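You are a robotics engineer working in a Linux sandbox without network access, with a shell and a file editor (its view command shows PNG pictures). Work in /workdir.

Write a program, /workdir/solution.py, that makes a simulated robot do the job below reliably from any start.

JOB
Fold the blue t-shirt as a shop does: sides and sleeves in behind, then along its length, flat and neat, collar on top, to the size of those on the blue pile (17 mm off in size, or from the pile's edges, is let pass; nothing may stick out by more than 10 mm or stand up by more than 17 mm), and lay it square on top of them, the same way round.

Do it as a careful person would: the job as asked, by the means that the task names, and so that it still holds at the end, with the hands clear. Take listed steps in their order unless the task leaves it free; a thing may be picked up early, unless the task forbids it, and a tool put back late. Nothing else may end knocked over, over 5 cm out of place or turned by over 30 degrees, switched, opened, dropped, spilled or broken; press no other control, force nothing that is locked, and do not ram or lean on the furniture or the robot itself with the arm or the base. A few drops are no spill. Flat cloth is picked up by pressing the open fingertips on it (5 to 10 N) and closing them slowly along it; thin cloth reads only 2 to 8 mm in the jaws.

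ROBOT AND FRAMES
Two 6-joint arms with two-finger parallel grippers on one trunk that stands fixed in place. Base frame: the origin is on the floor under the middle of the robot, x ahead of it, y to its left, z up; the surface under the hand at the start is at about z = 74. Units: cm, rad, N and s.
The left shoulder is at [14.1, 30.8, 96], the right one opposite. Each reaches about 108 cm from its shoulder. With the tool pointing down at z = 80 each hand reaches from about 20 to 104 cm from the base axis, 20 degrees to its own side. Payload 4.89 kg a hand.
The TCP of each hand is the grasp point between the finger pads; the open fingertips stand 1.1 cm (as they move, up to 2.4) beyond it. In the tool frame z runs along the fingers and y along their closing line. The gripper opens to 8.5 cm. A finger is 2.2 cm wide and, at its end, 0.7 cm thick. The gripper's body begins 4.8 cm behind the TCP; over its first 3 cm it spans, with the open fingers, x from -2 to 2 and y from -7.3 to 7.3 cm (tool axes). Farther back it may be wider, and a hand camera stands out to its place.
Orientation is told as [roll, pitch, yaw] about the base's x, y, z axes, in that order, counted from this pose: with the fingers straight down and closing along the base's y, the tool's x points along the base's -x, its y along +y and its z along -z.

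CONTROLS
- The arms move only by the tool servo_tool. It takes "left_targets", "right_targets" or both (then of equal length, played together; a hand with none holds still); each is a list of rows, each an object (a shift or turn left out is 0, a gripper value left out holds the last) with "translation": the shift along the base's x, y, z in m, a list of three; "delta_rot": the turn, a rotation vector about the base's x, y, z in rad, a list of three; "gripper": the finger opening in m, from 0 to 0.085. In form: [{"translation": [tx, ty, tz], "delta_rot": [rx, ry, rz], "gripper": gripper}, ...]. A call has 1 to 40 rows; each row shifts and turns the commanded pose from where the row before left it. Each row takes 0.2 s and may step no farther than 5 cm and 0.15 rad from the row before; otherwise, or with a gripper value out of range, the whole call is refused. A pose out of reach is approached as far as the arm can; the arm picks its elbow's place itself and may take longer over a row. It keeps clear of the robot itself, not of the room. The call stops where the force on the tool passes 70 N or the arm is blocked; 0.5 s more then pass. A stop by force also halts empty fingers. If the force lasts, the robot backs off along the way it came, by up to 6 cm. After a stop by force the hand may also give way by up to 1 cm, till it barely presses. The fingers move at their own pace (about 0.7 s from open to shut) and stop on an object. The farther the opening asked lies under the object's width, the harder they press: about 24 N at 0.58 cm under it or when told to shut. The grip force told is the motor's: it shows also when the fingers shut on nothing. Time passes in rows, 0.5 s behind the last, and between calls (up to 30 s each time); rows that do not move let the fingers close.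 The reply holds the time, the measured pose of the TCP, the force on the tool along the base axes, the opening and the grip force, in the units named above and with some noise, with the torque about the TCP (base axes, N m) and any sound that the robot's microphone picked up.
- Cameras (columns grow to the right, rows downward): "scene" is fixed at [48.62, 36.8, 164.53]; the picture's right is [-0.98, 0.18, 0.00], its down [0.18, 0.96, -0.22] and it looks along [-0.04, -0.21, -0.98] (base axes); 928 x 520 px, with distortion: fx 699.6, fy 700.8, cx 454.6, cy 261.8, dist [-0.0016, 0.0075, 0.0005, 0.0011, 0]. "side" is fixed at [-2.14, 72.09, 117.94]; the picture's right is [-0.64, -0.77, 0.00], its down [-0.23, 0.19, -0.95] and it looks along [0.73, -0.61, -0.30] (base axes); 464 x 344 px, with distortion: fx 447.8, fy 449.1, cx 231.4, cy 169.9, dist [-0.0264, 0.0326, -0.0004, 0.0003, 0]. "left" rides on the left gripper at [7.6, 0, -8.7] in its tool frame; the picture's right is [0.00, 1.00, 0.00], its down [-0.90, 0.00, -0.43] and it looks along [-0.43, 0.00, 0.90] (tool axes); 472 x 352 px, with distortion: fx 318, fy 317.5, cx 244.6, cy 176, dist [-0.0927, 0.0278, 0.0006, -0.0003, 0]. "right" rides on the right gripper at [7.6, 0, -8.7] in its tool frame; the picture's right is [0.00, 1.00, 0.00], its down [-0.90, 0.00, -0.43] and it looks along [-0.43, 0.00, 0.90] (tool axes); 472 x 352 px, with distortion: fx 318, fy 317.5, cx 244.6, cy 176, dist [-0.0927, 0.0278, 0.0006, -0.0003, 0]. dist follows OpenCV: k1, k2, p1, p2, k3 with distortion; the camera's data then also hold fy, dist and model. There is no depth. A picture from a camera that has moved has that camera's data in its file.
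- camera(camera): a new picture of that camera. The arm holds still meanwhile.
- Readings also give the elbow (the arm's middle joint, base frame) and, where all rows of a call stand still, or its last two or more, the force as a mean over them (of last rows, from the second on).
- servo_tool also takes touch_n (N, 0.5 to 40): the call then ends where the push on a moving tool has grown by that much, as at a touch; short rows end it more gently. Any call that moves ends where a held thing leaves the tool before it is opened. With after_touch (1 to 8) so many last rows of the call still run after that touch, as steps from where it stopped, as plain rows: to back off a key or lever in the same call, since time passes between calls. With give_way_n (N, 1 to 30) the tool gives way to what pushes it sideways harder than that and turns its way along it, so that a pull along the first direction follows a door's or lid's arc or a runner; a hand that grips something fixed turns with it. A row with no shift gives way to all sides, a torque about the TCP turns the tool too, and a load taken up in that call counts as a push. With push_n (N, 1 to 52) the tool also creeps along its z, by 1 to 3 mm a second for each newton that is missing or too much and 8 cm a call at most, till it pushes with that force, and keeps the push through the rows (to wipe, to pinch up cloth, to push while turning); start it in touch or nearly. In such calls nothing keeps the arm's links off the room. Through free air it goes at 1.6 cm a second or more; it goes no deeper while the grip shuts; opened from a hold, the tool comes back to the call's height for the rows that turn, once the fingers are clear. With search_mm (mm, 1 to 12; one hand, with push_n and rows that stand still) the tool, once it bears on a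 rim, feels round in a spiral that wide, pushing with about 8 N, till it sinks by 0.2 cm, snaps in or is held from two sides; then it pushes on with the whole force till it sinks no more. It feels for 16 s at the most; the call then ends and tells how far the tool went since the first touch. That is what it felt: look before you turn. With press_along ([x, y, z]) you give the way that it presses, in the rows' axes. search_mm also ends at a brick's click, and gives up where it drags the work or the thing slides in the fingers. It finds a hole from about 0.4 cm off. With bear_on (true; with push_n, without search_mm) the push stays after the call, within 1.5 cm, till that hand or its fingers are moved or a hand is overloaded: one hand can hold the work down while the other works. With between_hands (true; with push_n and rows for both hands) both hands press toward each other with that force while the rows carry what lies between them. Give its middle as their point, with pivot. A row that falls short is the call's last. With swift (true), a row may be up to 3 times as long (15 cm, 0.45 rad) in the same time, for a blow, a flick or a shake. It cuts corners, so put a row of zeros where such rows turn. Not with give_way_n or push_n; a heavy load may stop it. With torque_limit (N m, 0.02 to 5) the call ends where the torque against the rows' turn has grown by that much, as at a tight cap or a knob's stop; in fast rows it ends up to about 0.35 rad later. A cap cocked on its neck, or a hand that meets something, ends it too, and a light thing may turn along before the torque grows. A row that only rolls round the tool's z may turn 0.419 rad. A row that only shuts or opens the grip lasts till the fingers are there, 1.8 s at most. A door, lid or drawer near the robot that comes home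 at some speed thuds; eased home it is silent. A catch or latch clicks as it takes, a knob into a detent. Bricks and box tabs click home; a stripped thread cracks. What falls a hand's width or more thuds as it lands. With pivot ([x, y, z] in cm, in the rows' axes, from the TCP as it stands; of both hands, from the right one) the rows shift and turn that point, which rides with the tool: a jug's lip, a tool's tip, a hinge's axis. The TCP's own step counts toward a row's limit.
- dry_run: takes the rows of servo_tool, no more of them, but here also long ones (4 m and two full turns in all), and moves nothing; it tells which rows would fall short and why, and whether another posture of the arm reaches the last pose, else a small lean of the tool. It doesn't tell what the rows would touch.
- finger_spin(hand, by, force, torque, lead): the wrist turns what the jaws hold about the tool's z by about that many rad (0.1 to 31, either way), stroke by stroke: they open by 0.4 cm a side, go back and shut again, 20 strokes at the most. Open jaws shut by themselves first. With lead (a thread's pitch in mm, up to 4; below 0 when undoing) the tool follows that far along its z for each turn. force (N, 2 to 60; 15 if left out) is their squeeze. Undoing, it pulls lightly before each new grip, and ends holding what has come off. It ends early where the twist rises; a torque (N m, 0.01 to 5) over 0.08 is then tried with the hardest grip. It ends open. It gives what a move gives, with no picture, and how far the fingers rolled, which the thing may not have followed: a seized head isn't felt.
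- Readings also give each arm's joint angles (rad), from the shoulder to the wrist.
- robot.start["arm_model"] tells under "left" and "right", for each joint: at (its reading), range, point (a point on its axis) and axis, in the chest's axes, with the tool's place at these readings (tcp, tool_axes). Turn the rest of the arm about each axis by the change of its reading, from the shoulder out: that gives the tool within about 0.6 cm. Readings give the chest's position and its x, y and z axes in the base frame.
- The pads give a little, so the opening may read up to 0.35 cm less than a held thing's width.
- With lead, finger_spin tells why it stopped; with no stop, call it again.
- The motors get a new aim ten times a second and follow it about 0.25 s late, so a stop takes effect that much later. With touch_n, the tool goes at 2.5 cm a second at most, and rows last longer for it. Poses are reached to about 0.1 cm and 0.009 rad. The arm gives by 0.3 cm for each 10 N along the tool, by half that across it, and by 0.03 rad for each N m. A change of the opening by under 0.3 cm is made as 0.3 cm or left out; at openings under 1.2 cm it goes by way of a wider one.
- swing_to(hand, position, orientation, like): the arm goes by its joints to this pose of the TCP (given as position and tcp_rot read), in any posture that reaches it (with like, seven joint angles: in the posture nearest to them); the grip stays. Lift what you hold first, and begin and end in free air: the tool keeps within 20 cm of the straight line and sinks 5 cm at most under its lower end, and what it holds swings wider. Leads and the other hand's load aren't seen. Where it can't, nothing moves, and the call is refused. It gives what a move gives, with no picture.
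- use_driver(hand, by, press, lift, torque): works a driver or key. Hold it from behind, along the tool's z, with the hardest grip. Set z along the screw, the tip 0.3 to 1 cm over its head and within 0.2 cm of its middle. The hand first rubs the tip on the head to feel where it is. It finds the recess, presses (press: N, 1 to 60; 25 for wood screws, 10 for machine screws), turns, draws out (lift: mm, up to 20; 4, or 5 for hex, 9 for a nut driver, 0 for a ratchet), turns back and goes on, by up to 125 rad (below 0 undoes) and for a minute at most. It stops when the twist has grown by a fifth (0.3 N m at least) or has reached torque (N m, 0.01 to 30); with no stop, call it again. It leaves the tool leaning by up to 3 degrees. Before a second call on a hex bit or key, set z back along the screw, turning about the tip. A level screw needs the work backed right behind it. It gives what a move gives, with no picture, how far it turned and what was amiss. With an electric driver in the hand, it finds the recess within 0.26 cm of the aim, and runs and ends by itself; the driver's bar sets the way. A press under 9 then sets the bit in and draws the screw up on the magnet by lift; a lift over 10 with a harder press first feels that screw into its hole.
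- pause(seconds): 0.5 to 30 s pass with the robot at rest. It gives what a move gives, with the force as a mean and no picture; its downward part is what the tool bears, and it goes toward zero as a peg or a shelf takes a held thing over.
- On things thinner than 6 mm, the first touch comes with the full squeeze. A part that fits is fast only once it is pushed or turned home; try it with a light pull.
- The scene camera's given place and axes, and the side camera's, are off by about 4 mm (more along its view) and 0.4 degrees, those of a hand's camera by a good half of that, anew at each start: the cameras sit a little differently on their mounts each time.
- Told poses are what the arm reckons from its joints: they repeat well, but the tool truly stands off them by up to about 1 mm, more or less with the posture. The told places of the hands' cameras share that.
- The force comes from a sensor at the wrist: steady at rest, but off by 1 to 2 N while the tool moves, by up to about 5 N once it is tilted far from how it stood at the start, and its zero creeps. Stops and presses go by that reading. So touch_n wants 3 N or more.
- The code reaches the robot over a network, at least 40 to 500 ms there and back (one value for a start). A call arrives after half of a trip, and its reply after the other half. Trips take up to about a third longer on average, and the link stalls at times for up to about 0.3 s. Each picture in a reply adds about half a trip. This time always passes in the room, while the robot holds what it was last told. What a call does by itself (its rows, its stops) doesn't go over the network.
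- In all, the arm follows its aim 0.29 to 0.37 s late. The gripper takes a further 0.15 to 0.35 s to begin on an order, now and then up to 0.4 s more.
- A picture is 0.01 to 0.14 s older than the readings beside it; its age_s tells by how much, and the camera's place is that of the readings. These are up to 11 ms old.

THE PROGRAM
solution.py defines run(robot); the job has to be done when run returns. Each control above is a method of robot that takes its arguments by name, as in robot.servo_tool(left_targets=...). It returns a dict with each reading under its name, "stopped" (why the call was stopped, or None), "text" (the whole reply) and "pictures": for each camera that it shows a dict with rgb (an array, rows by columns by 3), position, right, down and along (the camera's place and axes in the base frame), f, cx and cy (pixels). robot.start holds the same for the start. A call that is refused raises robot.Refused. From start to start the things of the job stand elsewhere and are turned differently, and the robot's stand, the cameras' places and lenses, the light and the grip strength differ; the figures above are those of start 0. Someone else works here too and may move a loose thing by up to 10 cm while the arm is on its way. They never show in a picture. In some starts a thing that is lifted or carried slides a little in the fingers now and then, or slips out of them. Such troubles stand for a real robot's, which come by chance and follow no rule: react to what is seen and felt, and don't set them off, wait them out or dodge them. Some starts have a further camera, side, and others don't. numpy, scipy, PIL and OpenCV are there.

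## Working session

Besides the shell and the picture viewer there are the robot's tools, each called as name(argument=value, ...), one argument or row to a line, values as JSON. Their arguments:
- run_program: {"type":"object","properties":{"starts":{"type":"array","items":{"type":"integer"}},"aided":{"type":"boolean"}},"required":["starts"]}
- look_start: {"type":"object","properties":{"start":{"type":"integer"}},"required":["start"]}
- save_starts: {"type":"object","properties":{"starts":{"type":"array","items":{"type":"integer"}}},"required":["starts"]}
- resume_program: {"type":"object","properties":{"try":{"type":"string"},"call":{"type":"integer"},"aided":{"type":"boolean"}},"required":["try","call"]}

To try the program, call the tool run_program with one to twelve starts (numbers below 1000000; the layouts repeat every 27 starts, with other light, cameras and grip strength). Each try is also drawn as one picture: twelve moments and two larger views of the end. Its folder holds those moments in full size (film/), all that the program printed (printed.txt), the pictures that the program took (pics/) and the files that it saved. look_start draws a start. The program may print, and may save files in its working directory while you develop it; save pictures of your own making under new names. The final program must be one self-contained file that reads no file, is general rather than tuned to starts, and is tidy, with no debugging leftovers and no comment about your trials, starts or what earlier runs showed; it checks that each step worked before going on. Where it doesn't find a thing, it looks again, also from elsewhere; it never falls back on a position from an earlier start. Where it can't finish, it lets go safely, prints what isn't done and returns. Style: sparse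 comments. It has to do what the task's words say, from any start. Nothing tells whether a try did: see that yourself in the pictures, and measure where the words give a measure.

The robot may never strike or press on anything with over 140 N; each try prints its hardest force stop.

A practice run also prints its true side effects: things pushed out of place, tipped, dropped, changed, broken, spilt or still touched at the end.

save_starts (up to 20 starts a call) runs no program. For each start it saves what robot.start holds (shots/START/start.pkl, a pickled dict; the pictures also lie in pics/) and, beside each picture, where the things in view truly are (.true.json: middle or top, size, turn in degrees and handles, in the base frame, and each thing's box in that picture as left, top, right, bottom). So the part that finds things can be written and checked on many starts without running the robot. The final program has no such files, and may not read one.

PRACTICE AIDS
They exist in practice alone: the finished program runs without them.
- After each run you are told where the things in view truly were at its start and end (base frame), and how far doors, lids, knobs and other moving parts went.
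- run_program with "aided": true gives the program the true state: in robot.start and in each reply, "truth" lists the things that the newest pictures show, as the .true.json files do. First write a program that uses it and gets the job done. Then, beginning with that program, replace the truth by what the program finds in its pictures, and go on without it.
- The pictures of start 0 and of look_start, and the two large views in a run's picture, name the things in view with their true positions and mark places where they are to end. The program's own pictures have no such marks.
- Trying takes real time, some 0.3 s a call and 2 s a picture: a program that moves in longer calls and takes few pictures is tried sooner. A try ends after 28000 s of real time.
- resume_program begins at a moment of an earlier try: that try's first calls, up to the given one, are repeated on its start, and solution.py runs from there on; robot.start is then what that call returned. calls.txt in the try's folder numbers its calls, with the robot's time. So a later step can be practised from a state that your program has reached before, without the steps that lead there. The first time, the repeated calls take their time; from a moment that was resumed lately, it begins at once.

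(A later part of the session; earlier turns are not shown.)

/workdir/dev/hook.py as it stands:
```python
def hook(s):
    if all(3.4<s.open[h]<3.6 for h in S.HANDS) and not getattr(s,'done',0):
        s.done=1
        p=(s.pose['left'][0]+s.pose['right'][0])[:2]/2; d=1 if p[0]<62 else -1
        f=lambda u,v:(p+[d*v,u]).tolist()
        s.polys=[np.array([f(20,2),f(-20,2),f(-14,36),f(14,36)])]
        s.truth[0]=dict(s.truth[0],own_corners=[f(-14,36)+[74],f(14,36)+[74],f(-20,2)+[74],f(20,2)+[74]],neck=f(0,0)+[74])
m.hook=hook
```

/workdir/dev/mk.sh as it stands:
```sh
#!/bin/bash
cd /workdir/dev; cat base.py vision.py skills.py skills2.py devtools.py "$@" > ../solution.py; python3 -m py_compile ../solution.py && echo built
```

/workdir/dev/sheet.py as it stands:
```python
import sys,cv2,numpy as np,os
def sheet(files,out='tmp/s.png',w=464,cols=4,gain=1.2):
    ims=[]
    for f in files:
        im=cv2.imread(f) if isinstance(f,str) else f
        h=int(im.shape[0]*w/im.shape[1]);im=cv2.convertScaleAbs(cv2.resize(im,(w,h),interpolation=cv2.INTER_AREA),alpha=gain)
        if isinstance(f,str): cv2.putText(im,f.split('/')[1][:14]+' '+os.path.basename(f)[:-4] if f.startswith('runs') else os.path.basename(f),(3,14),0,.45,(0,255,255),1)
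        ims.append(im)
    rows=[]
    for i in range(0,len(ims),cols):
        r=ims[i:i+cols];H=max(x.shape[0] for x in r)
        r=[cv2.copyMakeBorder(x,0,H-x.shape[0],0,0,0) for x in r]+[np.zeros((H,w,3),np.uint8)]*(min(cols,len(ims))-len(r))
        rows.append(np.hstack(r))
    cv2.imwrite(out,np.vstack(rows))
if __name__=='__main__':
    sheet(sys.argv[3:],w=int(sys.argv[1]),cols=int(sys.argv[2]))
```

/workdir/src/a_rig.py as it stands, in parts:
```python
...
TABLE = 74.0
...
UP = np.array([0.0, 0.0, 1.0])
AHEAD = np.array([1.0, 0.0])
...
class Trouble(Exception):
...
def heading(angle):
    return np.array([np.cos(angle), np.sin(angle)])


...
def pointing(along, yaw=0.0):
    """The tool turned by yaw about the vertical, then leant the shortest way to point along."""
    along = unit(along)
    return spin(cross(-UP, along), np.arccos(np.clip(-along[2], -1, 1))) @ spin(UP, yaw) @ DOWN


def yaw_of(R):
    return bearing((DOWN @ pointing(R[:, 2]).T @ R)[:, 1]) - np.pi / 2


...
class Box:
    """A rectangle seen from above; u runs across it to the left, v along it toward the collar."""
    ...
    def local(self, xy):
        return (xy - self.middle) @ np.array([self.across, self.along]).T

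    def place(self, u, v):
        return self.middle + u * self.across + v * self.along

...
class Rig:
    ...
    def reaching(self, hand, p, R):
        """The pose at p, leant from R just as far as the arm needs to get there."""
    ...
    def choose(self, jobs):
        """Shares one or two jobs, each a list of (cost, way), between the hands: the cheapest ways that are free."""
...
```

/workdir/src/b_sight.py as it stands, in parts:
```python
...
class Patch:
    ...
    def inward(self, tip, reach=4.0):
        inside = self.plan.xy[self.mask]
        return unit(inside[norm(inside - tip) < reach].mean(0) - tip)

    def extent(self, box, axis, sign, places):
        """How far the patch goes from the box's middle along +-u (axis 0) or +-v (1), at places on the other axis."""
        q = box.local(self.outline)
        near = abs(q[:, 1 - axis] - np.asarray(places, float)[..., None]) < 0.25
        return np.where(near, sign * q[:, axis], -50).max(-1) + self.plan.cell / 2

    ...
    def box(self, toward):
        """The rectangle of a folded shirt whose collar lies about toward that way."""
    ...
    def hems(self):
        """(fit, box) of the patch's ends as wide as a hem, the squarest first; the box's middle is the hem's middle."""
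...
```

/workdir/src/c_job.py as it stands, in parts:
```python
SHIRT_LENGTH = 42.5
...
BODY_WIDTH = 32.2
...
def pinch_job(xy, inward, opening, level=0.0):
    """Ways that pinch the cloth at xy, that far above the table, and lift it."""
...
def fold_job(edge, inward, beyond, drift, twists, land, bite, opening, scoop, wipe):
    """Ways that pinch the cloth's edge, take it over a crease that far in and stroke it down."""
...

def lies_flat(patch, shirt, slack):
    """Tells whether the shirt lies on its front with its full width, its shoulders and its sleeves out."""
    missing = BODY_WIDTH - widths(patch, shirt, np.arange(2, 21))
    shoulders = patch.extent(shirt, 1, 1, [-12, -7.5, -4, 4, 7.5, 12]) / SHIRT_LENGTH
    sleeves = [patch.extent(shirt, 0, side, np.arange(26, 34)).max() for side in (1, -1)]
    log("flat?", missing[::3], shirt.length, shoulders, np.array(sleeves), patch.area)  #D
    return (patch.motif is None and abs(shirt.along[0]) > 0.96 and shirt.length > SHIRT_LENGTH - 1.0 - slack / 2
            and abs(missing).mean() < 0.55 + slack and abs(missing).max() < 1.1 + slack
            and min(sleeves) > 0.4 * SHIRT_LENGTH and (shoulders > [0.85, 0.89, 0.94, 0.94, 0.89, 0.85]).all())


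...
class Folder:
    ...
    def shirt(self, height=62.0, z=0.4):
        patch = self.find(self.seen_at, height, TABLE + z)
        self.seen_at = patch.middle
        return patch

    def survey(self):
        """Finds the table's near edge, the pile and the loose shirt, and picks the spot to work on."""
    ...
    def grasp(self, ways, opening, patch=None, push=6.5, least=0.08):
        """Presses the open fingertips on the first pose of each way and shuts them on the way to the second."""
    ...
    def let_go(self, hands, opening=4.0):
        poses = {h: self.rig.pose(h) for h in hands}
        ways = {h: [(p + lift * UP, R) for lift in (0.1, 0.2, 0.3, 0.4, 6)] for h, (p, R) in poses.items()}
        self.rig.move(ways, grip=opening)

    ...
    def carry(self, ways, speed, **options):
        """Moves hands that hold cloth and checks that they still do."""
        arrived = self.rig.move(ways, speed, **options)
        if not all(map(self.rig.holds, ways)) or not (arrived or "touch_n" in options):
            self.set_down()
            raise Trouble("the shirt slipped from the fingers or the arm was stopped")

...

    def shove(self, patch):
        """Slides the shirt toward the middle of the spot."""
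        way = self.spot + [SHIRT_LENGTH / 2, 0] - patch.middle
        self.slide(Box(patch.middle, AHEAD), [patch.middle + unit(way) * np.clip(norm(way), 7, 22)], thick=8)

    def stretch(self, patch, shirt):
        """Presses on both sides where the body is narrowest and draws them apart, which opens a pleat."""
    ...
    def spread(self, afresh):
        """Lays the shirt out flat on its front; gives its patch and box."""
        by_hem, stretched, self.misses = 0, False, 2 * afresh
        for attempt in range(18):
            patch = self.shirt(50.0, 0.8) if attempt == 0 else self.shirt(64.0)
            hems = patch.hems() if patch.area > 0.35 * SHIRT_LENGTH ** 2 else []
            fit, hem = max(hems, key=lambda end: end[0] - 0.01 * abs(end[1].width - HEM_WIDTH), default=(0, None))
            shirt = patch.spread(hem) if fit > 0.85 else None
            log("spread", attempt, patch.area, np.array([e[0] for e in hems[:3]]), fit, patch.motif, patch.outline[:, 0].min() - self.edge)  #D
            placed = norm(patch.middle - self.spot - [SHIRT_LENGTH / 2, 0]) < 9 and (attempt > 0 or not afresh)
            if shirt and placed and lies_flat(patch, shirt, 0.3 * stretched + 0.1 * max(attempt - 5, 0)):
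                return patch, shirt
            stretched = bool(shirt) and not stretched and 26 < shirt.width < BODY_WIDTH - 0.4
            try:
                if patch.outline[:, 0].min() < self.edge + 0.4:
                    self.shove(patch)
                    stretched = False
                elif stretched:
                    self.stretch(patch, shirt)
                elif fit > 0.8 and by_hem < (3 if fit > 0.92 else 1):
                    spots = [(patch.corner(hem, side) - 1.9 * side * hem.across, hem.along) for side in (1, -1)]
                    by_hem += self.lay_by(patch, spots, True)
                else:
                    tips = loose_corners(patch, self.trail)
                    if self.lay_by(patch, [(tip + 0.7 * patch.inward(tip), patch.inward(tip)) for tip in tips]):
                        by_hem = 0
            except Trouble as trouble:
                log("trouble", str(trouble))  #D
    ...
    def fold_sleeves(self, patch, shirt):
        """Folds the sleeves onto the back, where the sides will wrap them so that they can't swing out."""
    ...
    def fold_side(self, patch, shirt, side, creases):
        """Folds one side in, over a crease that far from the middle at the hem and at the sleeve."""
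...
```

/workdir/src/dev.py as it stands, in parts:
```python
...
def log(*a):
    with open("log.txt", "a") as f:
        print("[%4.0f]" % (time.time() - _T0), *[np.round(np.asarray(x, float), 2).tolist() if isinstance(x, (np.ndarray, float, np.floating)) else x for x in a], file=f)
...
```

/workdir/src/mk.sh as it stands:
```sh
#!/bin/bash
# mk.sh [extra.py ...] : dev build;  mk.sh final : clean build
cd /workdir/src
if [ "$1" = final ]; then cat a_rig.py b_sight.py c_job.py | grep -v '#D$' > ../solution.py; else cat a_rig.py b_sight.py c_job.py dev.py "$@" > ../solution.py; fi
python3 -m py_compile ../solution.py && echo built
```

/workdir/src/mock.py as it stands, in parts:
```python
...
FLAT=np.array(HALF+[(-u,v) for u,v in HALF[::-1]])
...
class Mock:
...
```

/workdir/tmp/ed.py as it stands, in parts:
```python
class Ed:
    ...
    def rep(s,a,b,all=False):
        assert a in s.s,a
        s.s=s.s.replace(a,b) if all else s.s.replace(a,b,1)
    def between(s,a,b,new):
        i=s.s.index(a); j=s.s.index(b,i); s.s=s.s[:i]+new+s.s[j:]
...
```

```bash
cd /workdir; cat src/a_rig.py; cat src/view.py
```

```text
"""Spreads a crumpled t-shirt, folds it as a shop does and lays it on the pile. Lengths are in cm."""
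import itertools

import cv2
import numpy as np
from scipy import ndimage as ndi
from scipy.spatial.transform import Rotation as Rot

HANDS = ("left", "right")
SIDE = {"left": 1, "right": -1}
OTHER = {"left": "right", "right": "left"}
TABLE = 74.0
FREE_DEPTH = 68.0
OPEN = 8.5
UP = np.array([0.0, 0.0, 1.0])
AHEAD = np.array([1.0, 0.0])
DOWN = np.diag([-1.0, 1.0, -1.0])
CAMERA_AT = np.array([7.6, 0.0, -8.7])
CAMERA_AXES = np.array([[0, -0.902, -0.431], [1, 0, 0], [0, -0.431, 0.902]])


class Trouble(Exception):
    pass


def norm(v):
    return np.linalg.norm(v, axis=-1)


def unit(v):
    v = np.asarray(v, float)
    return v / (norm(v) + 1e-12)


def perp(v):
    return np.array([-v[1], v[0]])


def heading(angle):
    return np.array([np.cos(angle), np.sin(angle)])


def bearing(v):
    return np.arctan2(v[1], v[0])


def wrap(angle):
    return (angle + np.pi) % (2 * np.pi) - np.pi


def at(xy, z):
    return np.array([xy[0], xy[1], z], float)


def cross(a, b):
    return np.array([a[1] * b[2] - a[2] * b[1], a[2] * b[0] - a[0] * b[2], a[0] * b[1] - a[1] * b[0]])


def spin(axis, angle):
    return cv2.Rodrigues(unit(axis) * angle)[0]


def turn_between(R, S):
    return Rot.from_matrix(S @ R.T).as_rotvec()


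def pointing(along, yaw=0.0):
    """The tool turned by yaw about the vertical, then leant the shortest way to point along."""
    along = unit(along)
    return spin(cross(-UP, along), np.arccos(np.clip(-along[2], -1, 1))) @ spin(UP, yaw) @ DOWN


def yaw_of(R):
    return bearing((DOWN @ pointing(R[:, 2]).T @ R)[:, 1]) - np.pi / 2


def tip_length(opening):
    return np.sqrt(5.75 ** 2 - (opening / 2 - 0.55) ** 2) - 3.3


def tip_pose(tip, R, opening=0.0):
    """The pose that sets the point between the fingertips on tip."""
    return tip - tip_length(opening) * R[:, 2], R


def footing(xy, R, opening=0.0):
    """The pose in which the fingertips stand on the table on either side of xy."""
    return tip_pose(at(xy, TABLE + 1.1 * abs(R[2, 0]) + (opening / 2 + 0.7) * abs(R[2, 1])), R, opening)


def nudge(by, **more):
    """A row that shifts the tool; it is never quite still, since a row that only works the fingers takes long."""
    return {"translation": (by / 100 + 1e-5 * UP).tolist(), **more}


class Box:
    """A rectangle seen from above; u runs across it to the left, v along it toward the collar."""

    def __init__(self, middle, along, width=0.0, length=0.0, top=TABLE):
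        self.middle, self.along, self.across = np.asarray(middle, float), unit(along), perp(unit(along))
        self.width, self.length, self.top = width, length, top

    def local(self, xy):
        return (xy - self.middle) @ np.array([self.across, self.along]).T

    def place(self, u, v):
        return self.middle + u * self.across + v * self.along

    def corners(self, margin=0.0):
        return np.array([self.place(u * (self.width / 2 + margin), v * (self.length / 2 + margin))
                         for u, v in ((1, 1), (1, -1), (-1, -1), (-1, 1))])

    def distance(self, points):
        outside = np.column_stack([abs(self.local(points[:, :2])), points[:, 2]])
        return norm(np.maximum(outside - [self.width / 2, self.length / 2, self.top], 0))


class Arm:
    """Closed-form model of one arm with its elbow up, for reach and clearance."""

    BALLS = ((7.0, 8), (5.0, 8), (5.5, 3), (5.0, 3), (4.8, 5), (2.4, 3), (2.8, 2), (1.6, 2))
    RADII = np.concatenate([np.full(n, radius) for radius, n in BALLS])
    ROD = np.concatenate([np.full(n, i) for i, (_, n) in enumerate(BALLS)])
    SHARE = np.concatenate([np.linspace(0, 1, n) for _, n in BALLS])[:, None]
    HAND = np.array([[0, -3.8, -5.8], [0, 3.8, -5.8], [5, 0, -11], [8.3, 0, -10.3], [0, -1.5, 0], [0, 1.5, 0]])

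    def __init__(self, hand, start):
        model = start["arm_model"][hand]
        point = np.array(model["point"]) + start["chest position"]
        across = unit(model["axis"][1])
        self.base = point[0]
        self.upper, self.fore = norm(cross(point[3] - point[1], across)), norm(cross(point[4] - point[3], across))
        self.offset = (point[5] - point[0]) @ across
        self.link = abs((point[6] - point[5]) @ unit(model["axis"][5]))
        self.tool = abs((np.array(model["tcp"]) + start["chest position"] - point[5]) @ unit(model["axis"][6]))

    def swing(self, p, R):
        d = (p - self.tool * R[:, 2] - self.base)[:2]
        return bearing(d) - np.arcsin(self.offset / max(norm(d), 28))

    def yaw(self, p, R):
        """The tool's yaw, counted so that it doesn't pass the last joint's stop."""
        swing = self.swing(p, R)
        return swing + wrap(yaw_of(R) - swing)

    def balls(self, p, R):
        """Balls (x, y, z, radius) that fill the arm at this pose, or None if it is out of reach."""
        wrist = p - self.tool * R[:, 2]
        out = at(heading(self.swing(p, R)), 0)
        across = cross(UP, out)
        link = cross(R[:, 2], across)
        if norm((wrist - self.base)[:2]) < 28 or norm(link) < 0.4 or R[:, 0] @ unit(link) > 0.98:
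            return None
        bend, inner = wrist - self.link * unit(link), self.offset * across
        fore = bend - inner
        run, rise = (fore - self.base) @ out, (fore - self.base)[2]
        span = np.hypot(run, rise)
        if not 20 < span < self.upper + self.fore - 1.0:
            return None
        lift = np.arctan2(rise, run) + np.arccos(
            (self.upper ** 2 + span ** 2 - self.fore ** 2) / (2 * self.upper * span))
        elbow = self.base + self.upper * (out * np.cos(lift) + UP * np.sin(lift))
        rods = np.vstack([self.base + inner, elbow + inner, elbow, fore, fore, bend, bend, wrist + 2 * unit(link),
                          wrist - 2 * R[:, 2], p - 9 * R[:, 2], p + self.HAND @ R.T]).reshape(-1, 2, 3)[self.ROD]
        return np.column_stack([rods[:, 0] + self.SHARE * (rods[:, 1] - rods[:, 0]), self.RADII])


def gap(a, b):
    return (norm(a[:, None, :3] - b[None, :, :3]) - a[:, None, 3] - b[None, :, 3]).min()


class Rig:
    """Moves the two arms along ways, which are lists of poses (position, rotation)."""

    def __init__(self, robot):
        self.robot = robot
        self.last = robot.start
        self.arm = {hand: Arm(hand, robot.start) for hand in HANDS}
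        self.wall = np.inf
        self.pile = None

    def pose(self, hand):
        R = Rot.from_euler("xyz", self.last[hand + "_tcp_rot"]).as_matrix() @ DOWN
        return np.array(self.last[hand + "_position"], float), R

    def push(self, hand):
        return self.last[hand + "_contact_force"][2]

    def opening(self, hand):
        return self.last[hand + "_opening"]

    def holds(self, hand, least=0.015):
        return least < self.opening(hand) < 2.5

    def picture(self, hand):
        return self.robot.camera(camera=hand)["pictures"][hand]

    def servo(self, rows, **options):
        try:
            self.last = self.robot.servo_tool(**{hand + "_targets": r for hand, r in rows.items()}, **options)
        except self.robot.Refused as refusal:
            raise Trouble(f"a move was refused: {refusal}") from refusal

    def balls(self, hand, pose):
        """The arm's balls at a pose that it reaches without touching table, wall or pile, else None."""
        b = self.arm[hand].balls(*pose)
        if b is None or (b[:, 0] + b[:, 3]).max() > self.wall or (b[8:-2, 2] - b[8:-2, 3]).min() < TABLE + 0.5:
            return None
        return b if self.pile is None or (self.pile.distance(b) - b[:, 3]).min() > 0.5 else None

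    def reaching(self, hand, p, R):
        """The pose at p, leant from R just as far as the arm needs to get there."""
        axis = cross(at(p - self.arm[hand].base, 0), UP)
        for lean in sorted(np.arange(-20, 28) * 0.04, key=abs):
            pose = p, spin(axis, lean) @ R
            if self.balls(hand, pose) is not None:
                return pose
        return p, R

    def steps(self, ways, speed):
        """Cuts the ways into steps of one row each, the hands in time with each other."""
        steps = {hand: [self.pose(hand)] for hand in ways}
        for i in range(max(map(len, ways.values()))):
            legs = {hand: (steps[hand][-1], way[min(i, len(way) - 1)]) for hand, way in ways.items()}
            yaws = {hand: [self.arm[hand].yaw(*pose) for pose in leg] for hand, leg in legs.items()}
            shift = max(norm(q - p) for (p, _), (q, _) in legs.values())
            angle = max(np.hypot(np.ptp(yaws[h]), norm(S[:, 2] - R[:, 2])) for h, ((_, R), (_, S)) in legs.items())
            n = np.ceil(max(shift / speed, angle / 0.135, 0.1))
            for share in np.arange(1, n + 1) / n:
                aims = {hand: self.reaching(hand, p + share * (q - p), pointing(
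                    R[:, 2] + share * (S[:, 2] - R[:, 2]), np.interp(share, (0, 1), yaws[hand])))
                    for hand, ((p, R), (q, S)) in legs.items()}
                turns = {hand: turn_between(steps[hand][-1][1], S) for hand, (_, S) in aims.items()}
                parts = int(max(map(norm, turns.values())) / 0.148) + 1
                for hand, turn in turns.items():
                    p, R = steps[hand][-1]
                    steps[hand] += [(p + k * (aims[hand][0] - p), spin(turn, k * norm(turn)) @ R)
                                    for k in np.arange(1, parts + 1) / parts]
        return steps

    def follow(self, steps, grip=None, **options):
        """Plays the steps and tells whether the hands got to their ends."""
        rows = {hand: [{"translation": ((q - p) / 100).tolist(), "delta_rot": turn_between(R, S).tolist()}
                       for (p, R), (q, S) in zip(way, way[1:])] for hand, way in steps.items()}
        if grip is not None:
            for hand in rows:
                rows[hand][0]["gripper"] = grip / 100
        for i in range(0, max(map(len, rows.values())), 40):
            self.servo({hand: r[i:i + 40] for hand, r in rows.items()}, **options)
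            off = [self.pose(hand)[0] - way[min(i + 40, len(way) - 1)][0] for hand, way in steps.items()]
            if self.last["stopped"] or norm(np.multiply(off, [1, 1, 0.5])).max() > 1.5:
                return False
        return True

    def move(self, ways, speed=4.8, **options):
        return self.follow(self.steps(ways, speed), **options)

    def clearance(self, steps):
        least = np.inf
        for poses in zip(*steps.values()):
            balls = [self.balls(hand, pose) for hand, pose in zip(steps, poses)]
            least = min(least, -1.0 if any(b is None for b in balls) else gap(*balls))
        return least

    def home(self, hand, y=0.0):
        """A pose well to the hand's own side of y."""
        return np.array([42.0, SIDE[hand] * np.clip(SIDE[hand] * y + 48, 42, 100), TABLE + 38]), DOWN

    def park(self, hand, way):
        """Where the other hand waits while this one goes that way."""
        other = OTHER[hand]
        return self.home(other, SIDE[other] * max(SIDE[other] * p[1] for p, _ in way))

    def spares_other(self, hand, way):
        idle = self.arm[OTHER[hand]].balls(*self.park(hand, way))
        return all(gap(idle, self.arm[hand].balls(*pose)) > 1 for pose in way)

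    def travel(self, goals, grip=None):
        """Takes empty hands to these poses, over all that is on the table and past each other."""
        def over(poses):
            return {hand: (at(p, max(p[2], TABLE + 14.5)), R) for hand, (p, R) in poses.items()}

        def differ(a, b):
            return any(norm(a[hand][0] - b[hand][0]) > 0.3 or norm(a[hand][1] - b[hand][1]).max() > 0.03 for hand in a)

        for _ in range(3):
            now = {hand: self.pose(hand) for hand in HANDS}
            first, last = over(now), over({**now, **goals})
            homes = {hand: self.home(hand) for hand in HANDS}
            detours = [[], [{**first, "left": last["left"]}], [{**first, "right": last["right"]}], [homes]]
            best = -np.inf, None
            for detour in detours:
                stops = [now, first, *detour, last, {**last, **goals}]
                stops = [b for a, b in zip(stops, stops[1:]) if differ(a, b)] or stops[-1:]
                steps = self.steps({hand: [stop[hand] for stop in stops] for hand in HANDS}, 4.8)
                best = max(best, (self.clearance(steps), steps), key=lambda option: option[0])
                if best[0] > 1:
                    break
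            if self.follow(best[1], grip=grip):
                return
        raise Trouble("the arms can't get to their place")

    def choose(self, jobs):
        """Shares one or two jobs, each a list of (cost, way), between the hands: the cheapest ways that are free."""
        def free(hand, job):
            found = []
            for cost, way in sorted(job, key=lambda option: option[0]):
                balls = list(itertools.takewhile(lambda b: b is not None, (self.balls(hand, pose) for pose in way)))
                if len(balls) == len(way) and (len(jobs) > 1 or self.spares_other(hand, way)):
                    found.append((cost - 0.004 * SIDE[hand] * way[0][0][1], way, balls))
                if len(found) == (1 if len(jobs) == 1 else 36):
                    break
            return found

        options = [(sum(o[0] for o in combo), order, combo) for order in itertools.permutations(HANDS, len(jobs))
                   for combo in itertools.product(*map(free, order, jobs))]
        best = np.inf, None
        for cost, order, combo in sorted(options, key=lambda option: option[0]):
            if cost >= best[0]:
                break
            room = min(map(gap, combo[0][2], combo[1][2])) if len(combo) == 2 else np.inf
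            cost += 0.3 * max(4.5 - room, 0)
            if room > 1 and cost < best[0]:
                best = cost, {hand: o[1] for hand, o in zip(order, combo)}
        return best[1]
import sys,glob,pickle,os
sys.path.insert(0,'/workdir/dev')
exec(open('/workdir/src/a_rig.py').read()+open('/workdir/src/b_sight.py').read())
from sheet import sheet
def load(f):
    d=pickle.load(open(f,'rb')); pic=d['pic']; d['f']=f
    d['free']=unhidden(pic,finger_blocks(d['pose'],8.5)) if d['pose'] is not None else np.full(pic['rgb'].shape[:2],255,np.uint8)
    d['tee']=([t for t in d['truth'] or [] if t['name']=='blue t-shirt'] or [None])[0]
    d['pile']=sorted([t for t in d['truth'] or [] if t['name']!='blue t-shirt'],key=lambda t:-t['centre'][2])
    return d
def pics(run,*names,last=None):
    D=[load(f) for f in sorted(glob.glob(f'/workdir/runs/{run}/p[0-9]*.pkl'))]
    return [d for d in D if 'unmoved' not in d['by'] and any(n in d['by'] for n in names) and (last is None or last in d['by'])]
def axis_point(pic,z=74.4):
    return (pic['position']+pic['along']*(z-pic['position'][2])/pic['along'][2])[:2]
def plan_of(d,half=30,z=74.4,cell=0.2,mid=None):
    if mid is None:
        mid=axis_point(d['pic'],z)-[5,0]
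        B=Plan(d['pic'],d['free'],mid,z).patches()
        if B: mid=min(B,key=lambda b:norm(b.middle-mid)).middle
    return Plan(d['pic'],d['free'],mid,z,half=half,cell=cell)
def patch_of(d,z=74.4):
    P=plan_of(d,40,z); return min(P.patches(),key=lambda b:norm(b.middle-P.xy[200,200]))
def px(P,xy):
    i=(np.asarray(xy)[...,:2]-P.origin)/P.cell; n=P.rgb.shape[0]
    return np.round(np.stack([n-1-i[...,1],n-1-i[...,0]],-1)).astype(np.int32)
def label(d): return d['f'].split('/')[-2].replace('start','s')+' '+d['f'].split('/')[-1][1:4]+(' %.1f'%d['tee']['top_z'] if d['tee'] else '')
def draw(d,half=30,z=74.4,marks=True,mid=None,w=300):
    P=plan_of(d,half,z,2*half/w,mid)
    v=np.ascontiguousarray(P.rgb[::-1,::-1,::-1]); v=cv2.convertScaleAbs(v,alpha=190/np.percentile(v,85))
    if d['tee'] and marks:
        for c,col in zip(d['tee']['own_corners']+[d['tee']['neck']],[(0,0,255),(0,255,0),(255,0,255),(0,255,255),(255,255,255)]): cv2.circle(v,tuple(px(P,c).tolist()),2,col,-1)
    cv2.putText(v,label(d),(3,14),0,.5,(0,0,0),2)
    return v
def raw(d):
    v=np.ascontiguousarray(d['pic']['rgb'][...,::-1]); v=cv2.convertScaleAbs(v,alpha=190/np.percentile(v,85)); cv2.putText(v,label(d),(3,14),0,.5,(0,255,255),2); return v
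def grid(rows,w,out='/workdir/tmp/s.png'):
    n=max(map(len,rows)); blank=np.zeros_like(rows[0][0])
    sheet([x for r in rows for x in r+[blank]*(n-len(r))],out=out,w=w,cols=n,gain=1)
exec(open('/workdir/src/stereo.py').read())
def heat(z,score,base,txt='',lo=0,hi=4.5,w=240,mask=None):
    v=cv2.applyColorMap(np.uint8(np.clip((z-base-lo)/(hi-lo),0,1)*255),cv2.COLORMAP_TURBO); v[score<0.12]//=3
    if mask is not None: v[~mask]//=3
    v=cv2.resize(v,(w,w),interpolation=cv2.INTER_NEAREST); cv2.putText(v,txt,(3,14),0,.45,(255,255,255),1); return v
def allpics(run):
    return [load(f) for f in sorted(glob.glob(f'/workdir/runs/{run}/p[0-9]*.pkl'))]
def stage_pics(run):
    D=allpics(run); plain=[d for d in D if not d.get('tag') and 'unmoved' not in d['by']]
    by=lambda n:[d for d in plain if n in d['by'] and 'measure_pile' not in d['by']]
    return D,by
def relief_of(D,tag,n=-1):
    V=[d for d in D if d.get('tag')==tag]
    if not V: return None
    groups=[[V[0]]]
    for d in V[1:]:
        if int(d['f'][-7:-4])-int(groups[-1][-1]['f'][-7:-4])>3: groups.append([])
        groups[-1].append(d)
    V=groups[n]; f=V[0]['f'][:-4]+'.rel'
    if os.path.exists(f): return pickle.load(open(f,'rb'))
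    base=80.2 if tag in ('check','smooth') else 74.0
    d=V[0]; P=plan_of(d,30,base+1.5); p=min(P.patches(),key=lambda b:norm(b.middle-P.xy[150,150]))
    if p.motif is not None: b=p.box(p.middle-p.motif)
    else: b=Box(axis_point(d['pic'],76)-[3.7,0],AHEAD)
    size=b.width,b.length; b.width=b.length=23
    u,v,z,sc=relief([(x['pic'],x['free']) for x in V],b,np.arange(base-1.5,base+6.5,.1),cell=.15,window=.45)
    pts=np.dstack([b.place(u[...,None],v[...,None]),z]); uv=project(d['pic'],pts).astype(np.float32)
    rgb=cv2.remap(d['pic']['rgb'],uv[...,0],uv[...,1],cv2.INTER_LINEAR)
    eye=P.eye; flat=eye[:2]+(pts[...,:2]-eye[:2])*((P.z-eye[2])/(z-eye[2]))[...,None]
    m=(P.sample(ndi.binary_erosion(p.mask,iterations=2),flat)>.5)&(z>base+.2)
    R=dict(u=u,v=v,z=z-base,sc=sc,m=m,rgb=rgb,top=d['tee']['top_z']-base if d['tee'] else 0,box=b,size=size,d=d['f'])
    pickle.dump({k:x for k,x in R.items() if k!='box'},open(f,'wb')); return R
def heat_of(R,w=240):
    if R is None: return np.zeros((w,w,3),np.uint8)
    z=R['z'][R['m']]
    return heat(R['z'],R['sc'],0,'med %.1f p99 %.1f T %.1f'%(np.median(z),np.percentile(z,99),R['top']),w=w,mask=R['m'])
```

```bash
cd /workdir; diff dev/c_job_023.py dev/c_job_024.py; cat tmp/ed.py
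```

```text
5a6,7
> SLEEVE_ROW = 32.0
> FOLD_TWISTS = (0, 0.25, -0.25, 0.5, -0.5)
13c15
< DRAG_LAG = 1.7
---
> DRAG_LAG = 2.2
72,76c74,80
<     tips = patch.tips()
<     for angles in ((0.8, -0.8), (0, 1.75)) if trail is not None else ():
<         corners = [tips[(tips @ heading(bearing(trail) + angle)).argmax()] for angle in angles]
<         if norm(corners[0] - corners[1]) > 20:
<             return corners
---
>     if trail is not None:
>         tips = patch.tips()
>         free = tips[tips @ trail > (tips @ trail).min() + 6]
>         for among, angles in ((free, (0.8, -0.8)), (tips, (0, 1.75))):
>             corners = [among[(among @ heading(bearing(trail) + angle)).argmax()] for angle in angles]
>             if norm(corners[0] - corners[1]) > 20:
>                 return corners
85a90
>         self.slack = 0.0
413c418
<         by_hem, stretched = 0, False
---
>         by_hem, stretched, self.misses = 0, False, 2 * afresh
445,446c450,480
<     def fold_side(self, patch, shirt, side, creases, wipe):
<         """Folds one side with its sleeve in, over a crease that far from the middle at the hem and at the sleeve."""
---
>     def in_place(self, patch, shirt, side):
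>         """Looks at the shirt again and checks that its hem and that side lie as they did in patch."""
>         self.seen_at = shirt.place(0, SHIRT_LENGTH / 2)
>         now = self.shirt(58.0)
>         edges = [np.append(p.extent(shirt, 0, side, [4, 20]), p.extent(shirt, 1, -1, side * 5)) for p in (patch, now)]
>         log("kept", edges[1] - edges[0])  #D
>         if abs(edges[1] - edges[0]).max() > 2.2 + self.slack:
>             raise Trouble("the shirt didn't stay in its place while it was folded")
>         return now
> 
>     def fold_sleeves(self, patch, shirt):
>         """Folds the sleeves onto the back, where the sides will wrap them so that they can't swing out."""
>         creases = {side: np.clip(patch.extent(shirt, 0, side, SLEEVE_ROW) - 4.6, 14.2, 16.6) for side in (1, -1)}
>         for attempt in range(5):
>             beyond = {side: patch.extent(shirt, 0, side, SLEEVE_ROW) - crease for side, crease in creases.items()}
>             log("sleeves", np.array(list(creases.values())), np.array(list(beyond.values())))  #D
>             opening = 2.8 + 0.5 * attempt
>             jobs = [fold_job(shirt.place(side * (creases[side] + b), SLEEVE_ROW), -side * shirt.across, b, 0,
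>                              FOLD_TWISTS, land=1.4, bite=1.8 + 0.2 * attempt, opening=opening, scoop=0.1, wipe=1.7)
>                     for side, b in beyond.items() if b >= 3.2]
>             if not jobs:
>                 return patch
>             ways = self.rig.choose(jobs) or self.rig.choose(jobs[:1])
>             if ways is None:
>                 raise Trouble("the hands can't reach the sleeves")
>             self.fold(ways, patch, opening, 3.0)
>             patch = self.in_place(patch, shirt, 1)
>         raise Trouble("a sleeve could not be folded in")
> 
>     def fold_side(self, patch, shirt, side, creases):
>         """Folds one side in, over a crease that far from the middle at the hem and at the sleeve."""
450,453d483
< 
<         def other_edges():
<             return np.append(patch.extent(shirt, 0, -side, rows), patch.extent(shirt, 1, -1, -side * 5))
< 
461,464c491,493
<                 fold_job(shirt.place(side * (crease + b), v), -side * shirt.across, b, drift * shirt.along,
<                          twists=(0, 0.25, -0.25, 0.5, -0.5), land=1.3, bite=1.8 + 0.4 * attempt, opening=opening,
<                          scoop=0.1, wipe=wipe)
<                 for v, crease, b, drift in zip(rows, creases, beyond, (-0.35, 0.35)) if b >= 3])
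---
>                 fold_job(shirt.place(side * (crease + b), v), -side * shirt.across, b, drift * shirt.along, FOLD_TWISTS,
>                          land=1.3 + thick, bite=1.8 + 0.4 * attempt, opening=opening, scoop=0.1, wipe=1.8 + thick)
>                 for v, crease, b, drift, thick in zip(rows, creases, beyond, (-0.35, 0.35), (0, 0.5)) if b >= 3])
467d495
<             before = other_edges()
469,473c497
<             self.seen_at = shirt.place(0, SHIRT_LENGTH / 2)
<             patch = self.shirt(58.0)
<             log("kept", other_edges() - before)  #D
<             if abs(other_edges() - before).max() > 4:
<                 raise Trouble("the shirt didn't stay in its place while it was folded")
---
>             patch = self.in_place(patch, shirt, -side)
477c501
<         """Folds the left side in, then the right one, so that the strip narrows a little toward the hem."""
---
>         """Folds the sleeves, the left side and the right one in, so that the strip narrows a little toward the hem."""
479c503,504
<         patch = self.fold_side(patch, shirt, 1, half + np.array([-0.1, 0.5]), wipe=1.35)
---
>         patch = self.fold_sleeves(patch, shirt)
>         patch = self.fold_side(patch, shirt, 1, half - np.array([0.6, 0.1]))
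484c509
<         patch = self.fold_side(patch, shirt, -1, half - np.array([1.15, 0.05]), wipe=1.9)
---
>         patch = self.fold_side(patch, shirt, -1, half - np.array([1.15, 0.5]))
488c513
<         if abs(widths(patch, strip, rows) - 2 * half - 0.04 * rows).max() > 1.5:
---
>         if abs(widths(patch, strip, rows) - 2 * half - 0.03 * rows).max() > 1.7 + self.slack:
510c535
<                 if self.bump(box)[0] > 2.1:
---
>                 if self.bump(box)[0] > 2.1 + self.slack:
526c551,552
<         if off > 1.05 + slack or beyond > 0.75 + slack or patch.squareness < 0.87 - 0.04 * slack:
---
>         slack += self.slack
>         if off > 1.3 + slack or beyond > 0.75 + slack or patch.squareness < 0.865 - 0.04 * slack:
653c679
<         if self.flatten() > 1.25:
---
>         if self.flatten() > 1.3 + self.slack / 2:
655c681
<         if self.misfit(motif) > 1.5:
---
>         if self.misfit(motif) > 1.6 + self.slack / 2:
696a723,724
>             self.slack = 0.2 * attempt
>             self.slack += DEV_SLACK  #D
class Ed:
    def __init__(s,p): s.p='/workdir/src/'+p; s.s=open(s.p).read()
    def rep(s,a,b,all=False):
        assert a in s.s,a
        s.s=s.s.replace(a,b) if all else s.s.replace(a,b,1)
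    def between(s,a,b,new):
        i=s.s.index(a); j=s.s.index(b,i); s.s=s.s[:i]+new+s.s[j:]
    def __enter__(s): return s
    def __exit__(s,t,*a):
        if t is None: open(s.p,'w').write(s.s)
```

```bash
cd /workdir; cat > tmp/e1.py <<'EOF'
import sys; sys.path.insert(0,'/workdir/tmp')
from ed import Ed
with Ed('c_job.py') as e:
    e.rep("SLEEVE_ROW = 32.0\nFOLD_TWISTS = (0, 0.25, -0.25, 0.5, -0.5)\n","")
    e.rep("DRAG_LAG = 2.2","DRAG_LAG = 2.1")
    e.between("    def fold_sleeves(","    def fold_side(self","")
    e.rep('''    def fold_side(self, patch, shirt, side, creases):
        """Folds one side in, over a crease''','''    def fold_side(self, patch, shirt, side, creases, wipe):
        """Folds one side with its sleeve in, over a crease''')
    e.between("                fold_job(shirt.place(side * (crease + b), v), -side","            if ways is None:\n                raise Trouble(\"the hands can't reach the shirt's side",
'''                fold_job(shirt.place(side * (crease + b), v), -side * shirt.across, b, drift * shirt.along,
                         twists=(0, 0.25, -0.25, 0.5, -0.5), land=1.3, bite=1.8 + 0.4 * attempt, opening=opening,
                         scoop=0.1, wipe=wipe)
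                for v, crease, b, drift in zip(rows, creases, beyond, (-0.35, 0.35)) if b >= 3])
''')
    e.rep("Folds the sleeves, the left side and the right one in, so","Folds the left side in, then the right one, so")
    e.rep('''        patch = self.fold_sleeves(patch, shirt)
        patch = self.fold_side(patch, shirt, 1, half - np.array([0.6, 0.1]))''','''        patch = self.fold_side(patch, shirt, 1, half + np.array([-0.1, 0.5]), wipe=1.35)''')
    e.rep("half - np.array([1.15, 0.5]))","half - np.array([1.15, 0.05]), wipe=1.9)")
    e.rep("2 * half - 0.03 * rows","2 * half - 0.04 * rows")
    e.rep('''def lies_flat(patch, shirt, slack):''','''def sleeves_out(patch, shirt):
    return [patch.extent(shirt, 0, side, np.arange(26, 34)).max() > 0.4 * SHIRT_LENGTH for side in (1, -1)]


def lies_flat(patch, shirt, slack):''')
    e.rep('''    sleeves = [patch.extent(shirt, 0, side, np.arange(26, 34)).max() for side in (1, -1)]
''','''    sleeves = [patch.extent(shirt, 0, side, np.arange(26, 34)).max() for side in (1, -1)]  #D
''')
    e.rep("and min(sleeves) > 0.4 * SHIRT_LENGTH and","and all(sleeves_out(patch, shirt)) and")
    e.rep('''    def shove(self, patch):''','''    def dangle(self, patch, shirt):
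        """Lifts a twisted shirt by its collar alone, so that it falls into shape, and draws it out again."""
        rig = self.rig
        tip = patch.outline[shirt.local(patch.outline)[:, 1].argmax()]
        ways = rig.choose([pinch_job(tip + (0.7 + 0.9 * (self.misses % 4)) * patch.inward(tip), patch.inward(tip), 4.0)])
        log("dangle", bool(ways))  #D
        if not (ways and self.grasp(ways, 4.0, patch)):
            self.misses += 1
            return False
        (hand, way), = ways.items()
        p, R = way[2]
        near, y = self.spot
        keys = [p + 8 * UP] + [np.array([near + x, y, TABLE + z]) for x, z in ((12, 48), (4, 48), (8, 42), (44, 4))]
        self.seen_at, self.trail = self.spot + [SHIRT_LENGTH / 2, 0], -AHEAD
        self.carry({hand: [rig.reaching(hand, key, pointing(-UP, yaw_of(R))) for key in keys]}, 4.4)
        self.let_go(ways)
        return True

    def shove(self, patch):''')
    e.rep('''        for attempt in range(18):
            patch = self.shirt(50.0''','''        for attempt in range(22):
            patch = self.shirt(50.0''')
    e.rep('''            stretched = bool(shirt) and not stretched and 26 < shirt.width < BODY_WIDTH - 0.4
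''','''            twisted = shirt and (by_hem > 2 or by_hem and not any(sleeves_out(patch, shirt)))
            stretched = bool(shirt) and not stretched and 26 < shirt.width < BODY_WIDTH - 0.4
''')
    e.rep('''                elif stretched:
                    self.stretch(patch, shirt)
''','''                elif stretched and (any(sleeves_out(patch, shirt)) or not by_hem):
                    self.stretch(patch, shirt)
                elif twisted:
                    by_hem *= not self.dangle(patch, shirt)
''')
EOF
python3 tmp/e1.py
cat > src/v2.py <<'EOF'

CAP = 900
DEV_SLACK = 0.0
def run(robot):
    f = Folder(robot)
    try:
        f.survey()
        patch = f.shirt(64.0)
        fit, hem = patch.hems()[0]
        f.dangle(patch, patch.spread(hem))
        f.spread(False)
        log("FLAT")
    except TimeUp:
        print("time up")
    except Exception:
        print(traceback.format_exc())
    print("real", round(time.time() - _T0))
EOF
src/mk.sh v2.py; cat src/mock.py | head -110
```

```text
built
import pickle,json,glob,sys,os,time,numpy as np,cv2
from scipy.spatial.transform import Rotation as Rot
sys.path.insert(0,'/workdir')
import solution as S
EDGE={0:29,1:39,2:54,3:24,4:39,5:34,6:34,7:29,8:29,9:19,10:29,11:34,12:24,13:49,14:19,15:24,16:19,17:34,18:39,19:34,20:34,21:34,22:29,23:39,24:34,25:24,26:44}
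HALF=[(16,0),(16,24.8),(16.5,25.2),(20,24.7),(23.2,33),(15,37.8),(8.3,40),(5.5,41.4),(3.9,42.7),(0,42)]
FLAT=np.array(HALF+[(-u,v) for u,v in HALF[::-1]])
_d=pickle.load(open('/workdir/runs/006_start4/p002.pkl','rb'))
_P=S.Plan(_d['pic'],S.unhidden(_d['pic'],S.finger_blocks(_d['pose'],8.5)),(63.6,10.2),74.8)
HEAP=min(_P.patches(),key=lambda p:S.norm(p.middle-(63.6,10.2))).outline[::4]-(63.6,10.2)
class Mock:
    mock=1
    class Refused(Exception): pass
    def __init__(s,n):
        s.n=n; s.start=pickle.load(open(f'/workdir/shots/{n}/start.pkl','rb'))
        T={}
        for f in glob.glob(f'/workdir/shots/{n}/pics/*.true.json'):
            for t in json.load(open(f))['things']: T[(t['name'],tuple(t['centre']))]=t
        truth=list(T.values()); s.r=dict(s.start); s.rig=S.Rig(s); s.t=0; s.warn=[]
        s.pose={h:s.rig.pose(h) for h in S.HANDS}; s.open={h:8.5 for h in S.HANDS}
        t=[t for t in truth if t['name']=='blue t-shirt'][0]
        s.box=S.Box(t['centre'][:2],(1,0)); s.poly=HEAP[:,::-1]; s.motif=None; s.z=74.8
        pile=[t for t in truth if t['name']!='blue t-shirt'] or [dict(centre=[57,76,79],yaw=-80)]
        t=max(pile,key=lambda t:t['centre'][2]); s.pile=S.Box(t['centre'][:2],S.heading(np.radians(t['yaw']+90)),18.3,22.1,80.2)
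        s.rig.pile=S.Box(s.pile.middle,s.pile.along,18.9,22.9,80.2); s.rig.wall=EDGE[n%27]+70
        s.pics=dict(s.start['pictures']); s.calls=0; s.minclear=99; s.stage=''
    def reply(s):
        r=dict(s.r); r['stopped']=None; r['text']=''; r['time']=s.t; r['pictures']={}
        for h in S.HANDS:
            r[h+'_position']=np.round(s.pose[h][0],2).tolist(); r[h+'_tcp_rot']=Rot.from_matrix(s.pose[h][1]@S.DOWN).as_euler('xyz').tolist(); r[h+'_opening']=max(s.open[h],0.6)
        return r
    def servo_tool(s,left_targets=None,right_targets=None,**o):
        s.calls+=1
        rows={h:t for h,t in zip(S.HANDS,(left_targets,right_targets)) if t}
        n=len(next(iter(rows.values()))); assert 1<=n<=40 and all(len(x)==n for x in rows.values())
        if 'touch_n' in o and len(rows)==2: n=min(n,6)
        bad=False
        for i in range(n):
            for h,t in rows.items():
                d=np.array(t[i].get('translation',[0,0,0]))*100; w=np.array(t[i].get('delta_rot',[0,0,0]),float)
                assert np.linalg.norm(d)<=5 and np.linalg.norm(w)<=.15,(d,w)
                if 'gripper' in t[i]: assert 0<=t[i]['gripper']<=0.085; s.open[h]=t[i]['gripper']*100
                s.pose[h]=(s.pose[h][0]+d,Rot.from_rotvec(w).as_matrix()@s.pose[h][1])
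            B=[s.rig.balls(h,s.pose[h]) for h in S.HANDS]
            c=-100 if any(b is None for b in B) else S.gap(*B)
            if c>-50: s.minclear=min(s.minclear,c)
            if c<0 and not bad:
                bad=True; s.warn.append((s.stage,s.calls,i,round(float(c),1),[(h[0],np.round(s.pose[h][0]).tolist(),np.round(s.pose[h][1][:,2],2).tolist(),'reach' if s.rig.arm[h].balls(*s.pose[h]) is None else '') for h,b in zip(S.HANDS,B) if c>-50 or b is None]))
            s.t+=.2
            if 'touch_n' in o and len(rows)==1 and all(s.pose[h][0][2]-S.tip_length(s.open[h])<75 for h in rows): 
                r=s.reply(); r['stopped']='touch'; return r
        s.t+=.8
        return s.reply()
    def camera(s,camera):
        s.calls+=1; s.t+=.4
        pic=dict(s.pics[camera])
        p,R=s.pose[camera]; A=R@S.CAMERA_AXES; pic.update(position=p+R@S.CAMERA_AT,right=A[:,0],down=A[:,1],along=A[:,2])
        im=np.full(pic['rgb'].shape,60,np.uint8)
        def fill(P,z,col):
            P=np.vstack([np.linspace(a,b,12 if len(P)<30 else 2) for a,b in zip(P,np.roll(P,-1,0))]); uv=S.project(pic,np.c_[P,np.full(len(P),z)])
            uv=uv[uv[:,0]>-9000]
            if len(uv): cv2.fillPoly(im,[(uv*16).astype(np.int32)],col,cv2.LINE_AA,4)
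        e=EDGE[s.n%27]
        for y in range(-150,130,20):
            for x in range(0,80,20): fill(np.array([[e+x,y],[e+x+20.3,y],[e+x+20.3,y+20.3],[e+x,y+20.3]],float),74,(150,148,135))
        disc=lambda c: np.array([c+3.2*S.heading(a) for a in np.arange(0,6.28,.5)])
        for z in (74.5,76.5,79.2): fill(s.pile.corners(-.2*(z<79)),z,(45,85,150))
        fill(disc(s.pile.place(0,-3.2)),79.5,(230,170,40))
        fill(s.box.place(s.poly[:,:1],s.poly[:,1:]),s.z,(45,85,150))
        if s.motif is not None: fill(disc(s.box.place(*s.motif)),s.z+1,(230,170,40))
        pic['rgb']=im; r=s.reply(); r['pictures']={camera:pic}; return r
def after(name,fn):
    old=getattr(S.Folder,name)
    def new(f,*a,**k):
        m=f.rig.robot; prev=m.stage; m.stage=name; r=old(f,*a,**k); m.stage=prev
        if fn: fn(f,m,*a,**k)
        return r
    setattr(S.Folder,name,new)
def lay(f,m,way,*a,**k):
    m.z=74.4
    if way>0: m.box=S.Box(f.spot+[7,-6],S.heading(.45)); m.poly=FLAT*[.92,1]
    else: m.box=S.Box(f.spot,(1,0.01)); m.poly=FLAT.copy()
    m.folds=-1
def stroke(f,m,ways,*a,**k):
    m.folds+=1
    if m.folds==0:
        if len(ways)<2: m.warn.append('one sleeve')
        m.poly=np.vstack([np.linspace(a,b,4) for a,b in zip(m.poly,np.roll(m.poly,-1,0))]); m.poly[:,0]=np.clip(m.poly[:,0],-16.7,16.7)
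    elif m.folds<3:
        m.poly=np.vstack([np.linspace(a,b,6) for a,b in zip(m.poly,np.roll(m.poly,-1,0))]); s=(3-2*m.folds); m.poly[:,0]=s*np.minimum(s*m.poly[:,0],8.7)
    else:
        m.box=S.Box(m.box.place(0,8.5),-m.box.along); m.poly=S.Box((0,0),(1,0),18.0,22.6).corners()[:,::-1]; m.motif=(0,-3); m.z=75.4
def slide(f,m,box,path,turn=0,**k):
    m.box=S.Box(m.box.middle+path[-1]-box.middle,S.heading(S.bearing(m.box.along)+turn)); m.slides=getattr(m,'slides',0)+1
def release(f,m,ways,*a,**k):
    if next(iter(ways.values()))[-2][0][2]>82 and len(ways)==1: m.box=m.pile; m.z=81.6; m.motif=(0,-3.2)
after('hang_and_lay',lay); after('fold',stroke); after('slide',slide); after('release',release)
for n in ('grasp','look'): after(n,None)
_rel=S.relief
S.relief=lambda views,box,**k:(np.array([1.,2,8]),np.array([1.,2,-3]),np.array([1.,1.,2.]))
if __name__=='__main__':
    for n in map(int,sys.argv[1:]):
        os.makedirs(f'/workdir/tmp/mock/{n}',exist_ok=True); os.chdir(f'/workdir/tmp/mock/{n}'); open('log.txt','w')
        m=Mock(n); t0=time.time()
        try: S.run(m)
        except Exception as e:
            import traceback; traceback.print_exc(limit=-3)
        print(n,'t=%.0f'%m.t,'calls',m.calls,'cpu %.0f'%(time.time()-t0),'clear %.1f'%m.minclear,'slides',getattr(m,'slides',0),*m.warn,flush=True)
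```

```bash
cd /workdir; sed -i 's/    m.folds=-1/    m.folds=0/' src/mock.py; cat > tmp/m2.py <<'EOF'
import sys,os; sys.path.insert(0,'/workdir/src')
from mock import *
for n in range(27):
    os.makedirs(f'/workdir/tmp/mock/{n}',exist_ok=True); os.chdir(f'/workdir/tmp/mock/{n}'); open('log.txt','w')
    m=Mock(n); f=S.Folder(m); f.survey(); m.warn=[]
    res=[]
    for dy,ang in ((0,0),(6,.3),(-8,-.2)):
        m.z=74.4; m.box=S.Box(f.spot+[0,dy],S.heading(ang)); m.poly=FLAT.copy(); m.poly[:,0]=np.clip(m.poly[:,0],-16,16); f.seen_at=m.box.place(0,20)
        p=f.shirt(64.); sh=p.spread(min((h for _,h in p.hems()),key=lambda h:-h.along[0])); res.append(f.dangle(p,sh))
    print(n,f.spot,res,'clear %.1f'%m.minclear,*m.warn,flush=True)
EOF
python3 tmp/m2.py
```

```text
0 [38.2  0. ] [True, True, True] clear 29.1
1 [46.  0.] [True, True, True] clear 31.7
2 [56.5  0. ] [True, True, True] clear 35.2
3 [34.  0.] [True, True, True] clear 28.3
4 [46.  0.] [True, True, True] clear 31.7
5 [42.6  0. ] [True, True, True] clear 28.8
6 [42.6        -6.71853796] [True, True, True] clear 24.2
7 [38.2  0. ] [True, True, True] clear 26.7
8 [38.2  0. ] [True, True, True] clear 29.1
9 [34.  0.] [True, True, True] clear 28.3
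10 [38.2  0. ] [True, True, True] clear 23.4
11 [42.6  0. ] [True, True, True] clear 28.3
12 [34.  0.] [True, True, True] clear 28.3
13 [50.9        -9.01317743] [True, True, True] clear 25.7
14 [34.  0.] [True, True, True] clear 24.6
15 [ 44.35677258 -17.90369729] [True, True, True] clear 16.4
16 [34.  0.] [True, True, True] clear 28.3
17 [42.6        -3.21055654] [True, True, True] clear 27.4
18 [46.  0.] [True, True, True] clear 31.7
19 [42.6  0. ] [True, True, True] clear 30.4
20 [43.  0.] [True, True, True] clear 26.7
21 [42.6        -3.87847921] [True, True, True] clear 26.5
22 [38.2  0. ] [True, True, True] clear 29.1
23 [46.  0.] [True, True, True] clear 31.7
24 [42.6  0. ] [True, True, True] clear 29.3
25 [34.  0.] [True, True, True] clear 28.3
26 [46.1  0. ] [True, True, True] clear 31.7
```

resume_program(
  try="024_start165",
  call=66,
  aided=true,
)

```text
start 165: the program ran to its end; ended at 185 s after 1 calls; force stops 0; side effects: none; picture: runs/025_start165/film.png
truly, at the start (base frame, cm): blue t-shirt middle [54.9, 31.4, 76.6], its own corners (two of the hem, then the upper outer ends) [[56.8, 31.0, 74.1], [52.6, 36.2, 74.1], [49.9, 39.5, 74.5], [62.5, 25.1, 74.1]], the middle of its top edge [53.3, 42.8, 74.1], 24% lying open; folded blue t-shirt middle [57.2, 65.9, 79.2], turned -116.0 degrees; folded blue t-shirt middle [57.0, 65.5, 77.1], turned -114.0 degrees; folded blue t-shirt middle [57.7, 65.9, 75.0], turned -117.0 degrees
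truly, at the end (base frame, cm): blue t-shirt middle [54.5, 1.8, 75.0], its own corners (two of the hem, then the upper outer ends) [[34.4, -2.9, 74.2], [36.7, 6.8, 74.2], [58.9, 13.3, 74.1], [68.0, -0.5, 78.9]], the middle of its top edge [72.4, 5.0, 74.9], 67% lying open
time up
real 1206
```

```bash
cd /workdir; sed -i 's/^    f = Folder(robot)$/    global _T0; _T0 = time.time()\n    f = Folder(robot)/' src/v2.py; sed -i 's/CAP = 900/CAP = 700/' src/v2.py; src/mk.sh v2.py
```

```text
built
```

resume_program(
  try="024_start165",
  call=66,
  aided=true,
)

```text
start 165: the program ran to its end; ended at 292 s after 41 calls; force stops 0; side effects: none; picture: runs/026_start165/film.png
truly, at the start (base frame, cm): blue t-shirt middle [54.9, 31.4, 76.6], its own corners (two of the hem, then the upper outer ends) [[56.8, 31.0, 74.1], [52.6, 36.2, 74.1], [49.9, 39.5, 74.5], [62.5, 25.1, 74.1]], the middle of its top edge [53.3, 42.8, 74.1], 24% lying open; folded blue t-shirt middle [57.2, 65.9, 79.2], turned -116.0 degrees; folded blue t-shirt middle [57.0, 65.5, 77.1], turned -114.0 degrees; folded blue t-shirt middle [57.7, 65.9, 75.0], turned -117.0 degrees
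truly, at the end (base frame, cm): blue t-shirt middle [46.4, -6.5, 75.1], its own corners (two of the hem, then the upper outer ends) [[35.2, 15.5, 74.2], [49.4, 6.6, 74.2], [50.6, -11.5, 74.1], [43.6, -9.5, 76.5]], the middle of its top edge [49.7, -20.9, 75.5], 60% lying open
time up
real 708
```

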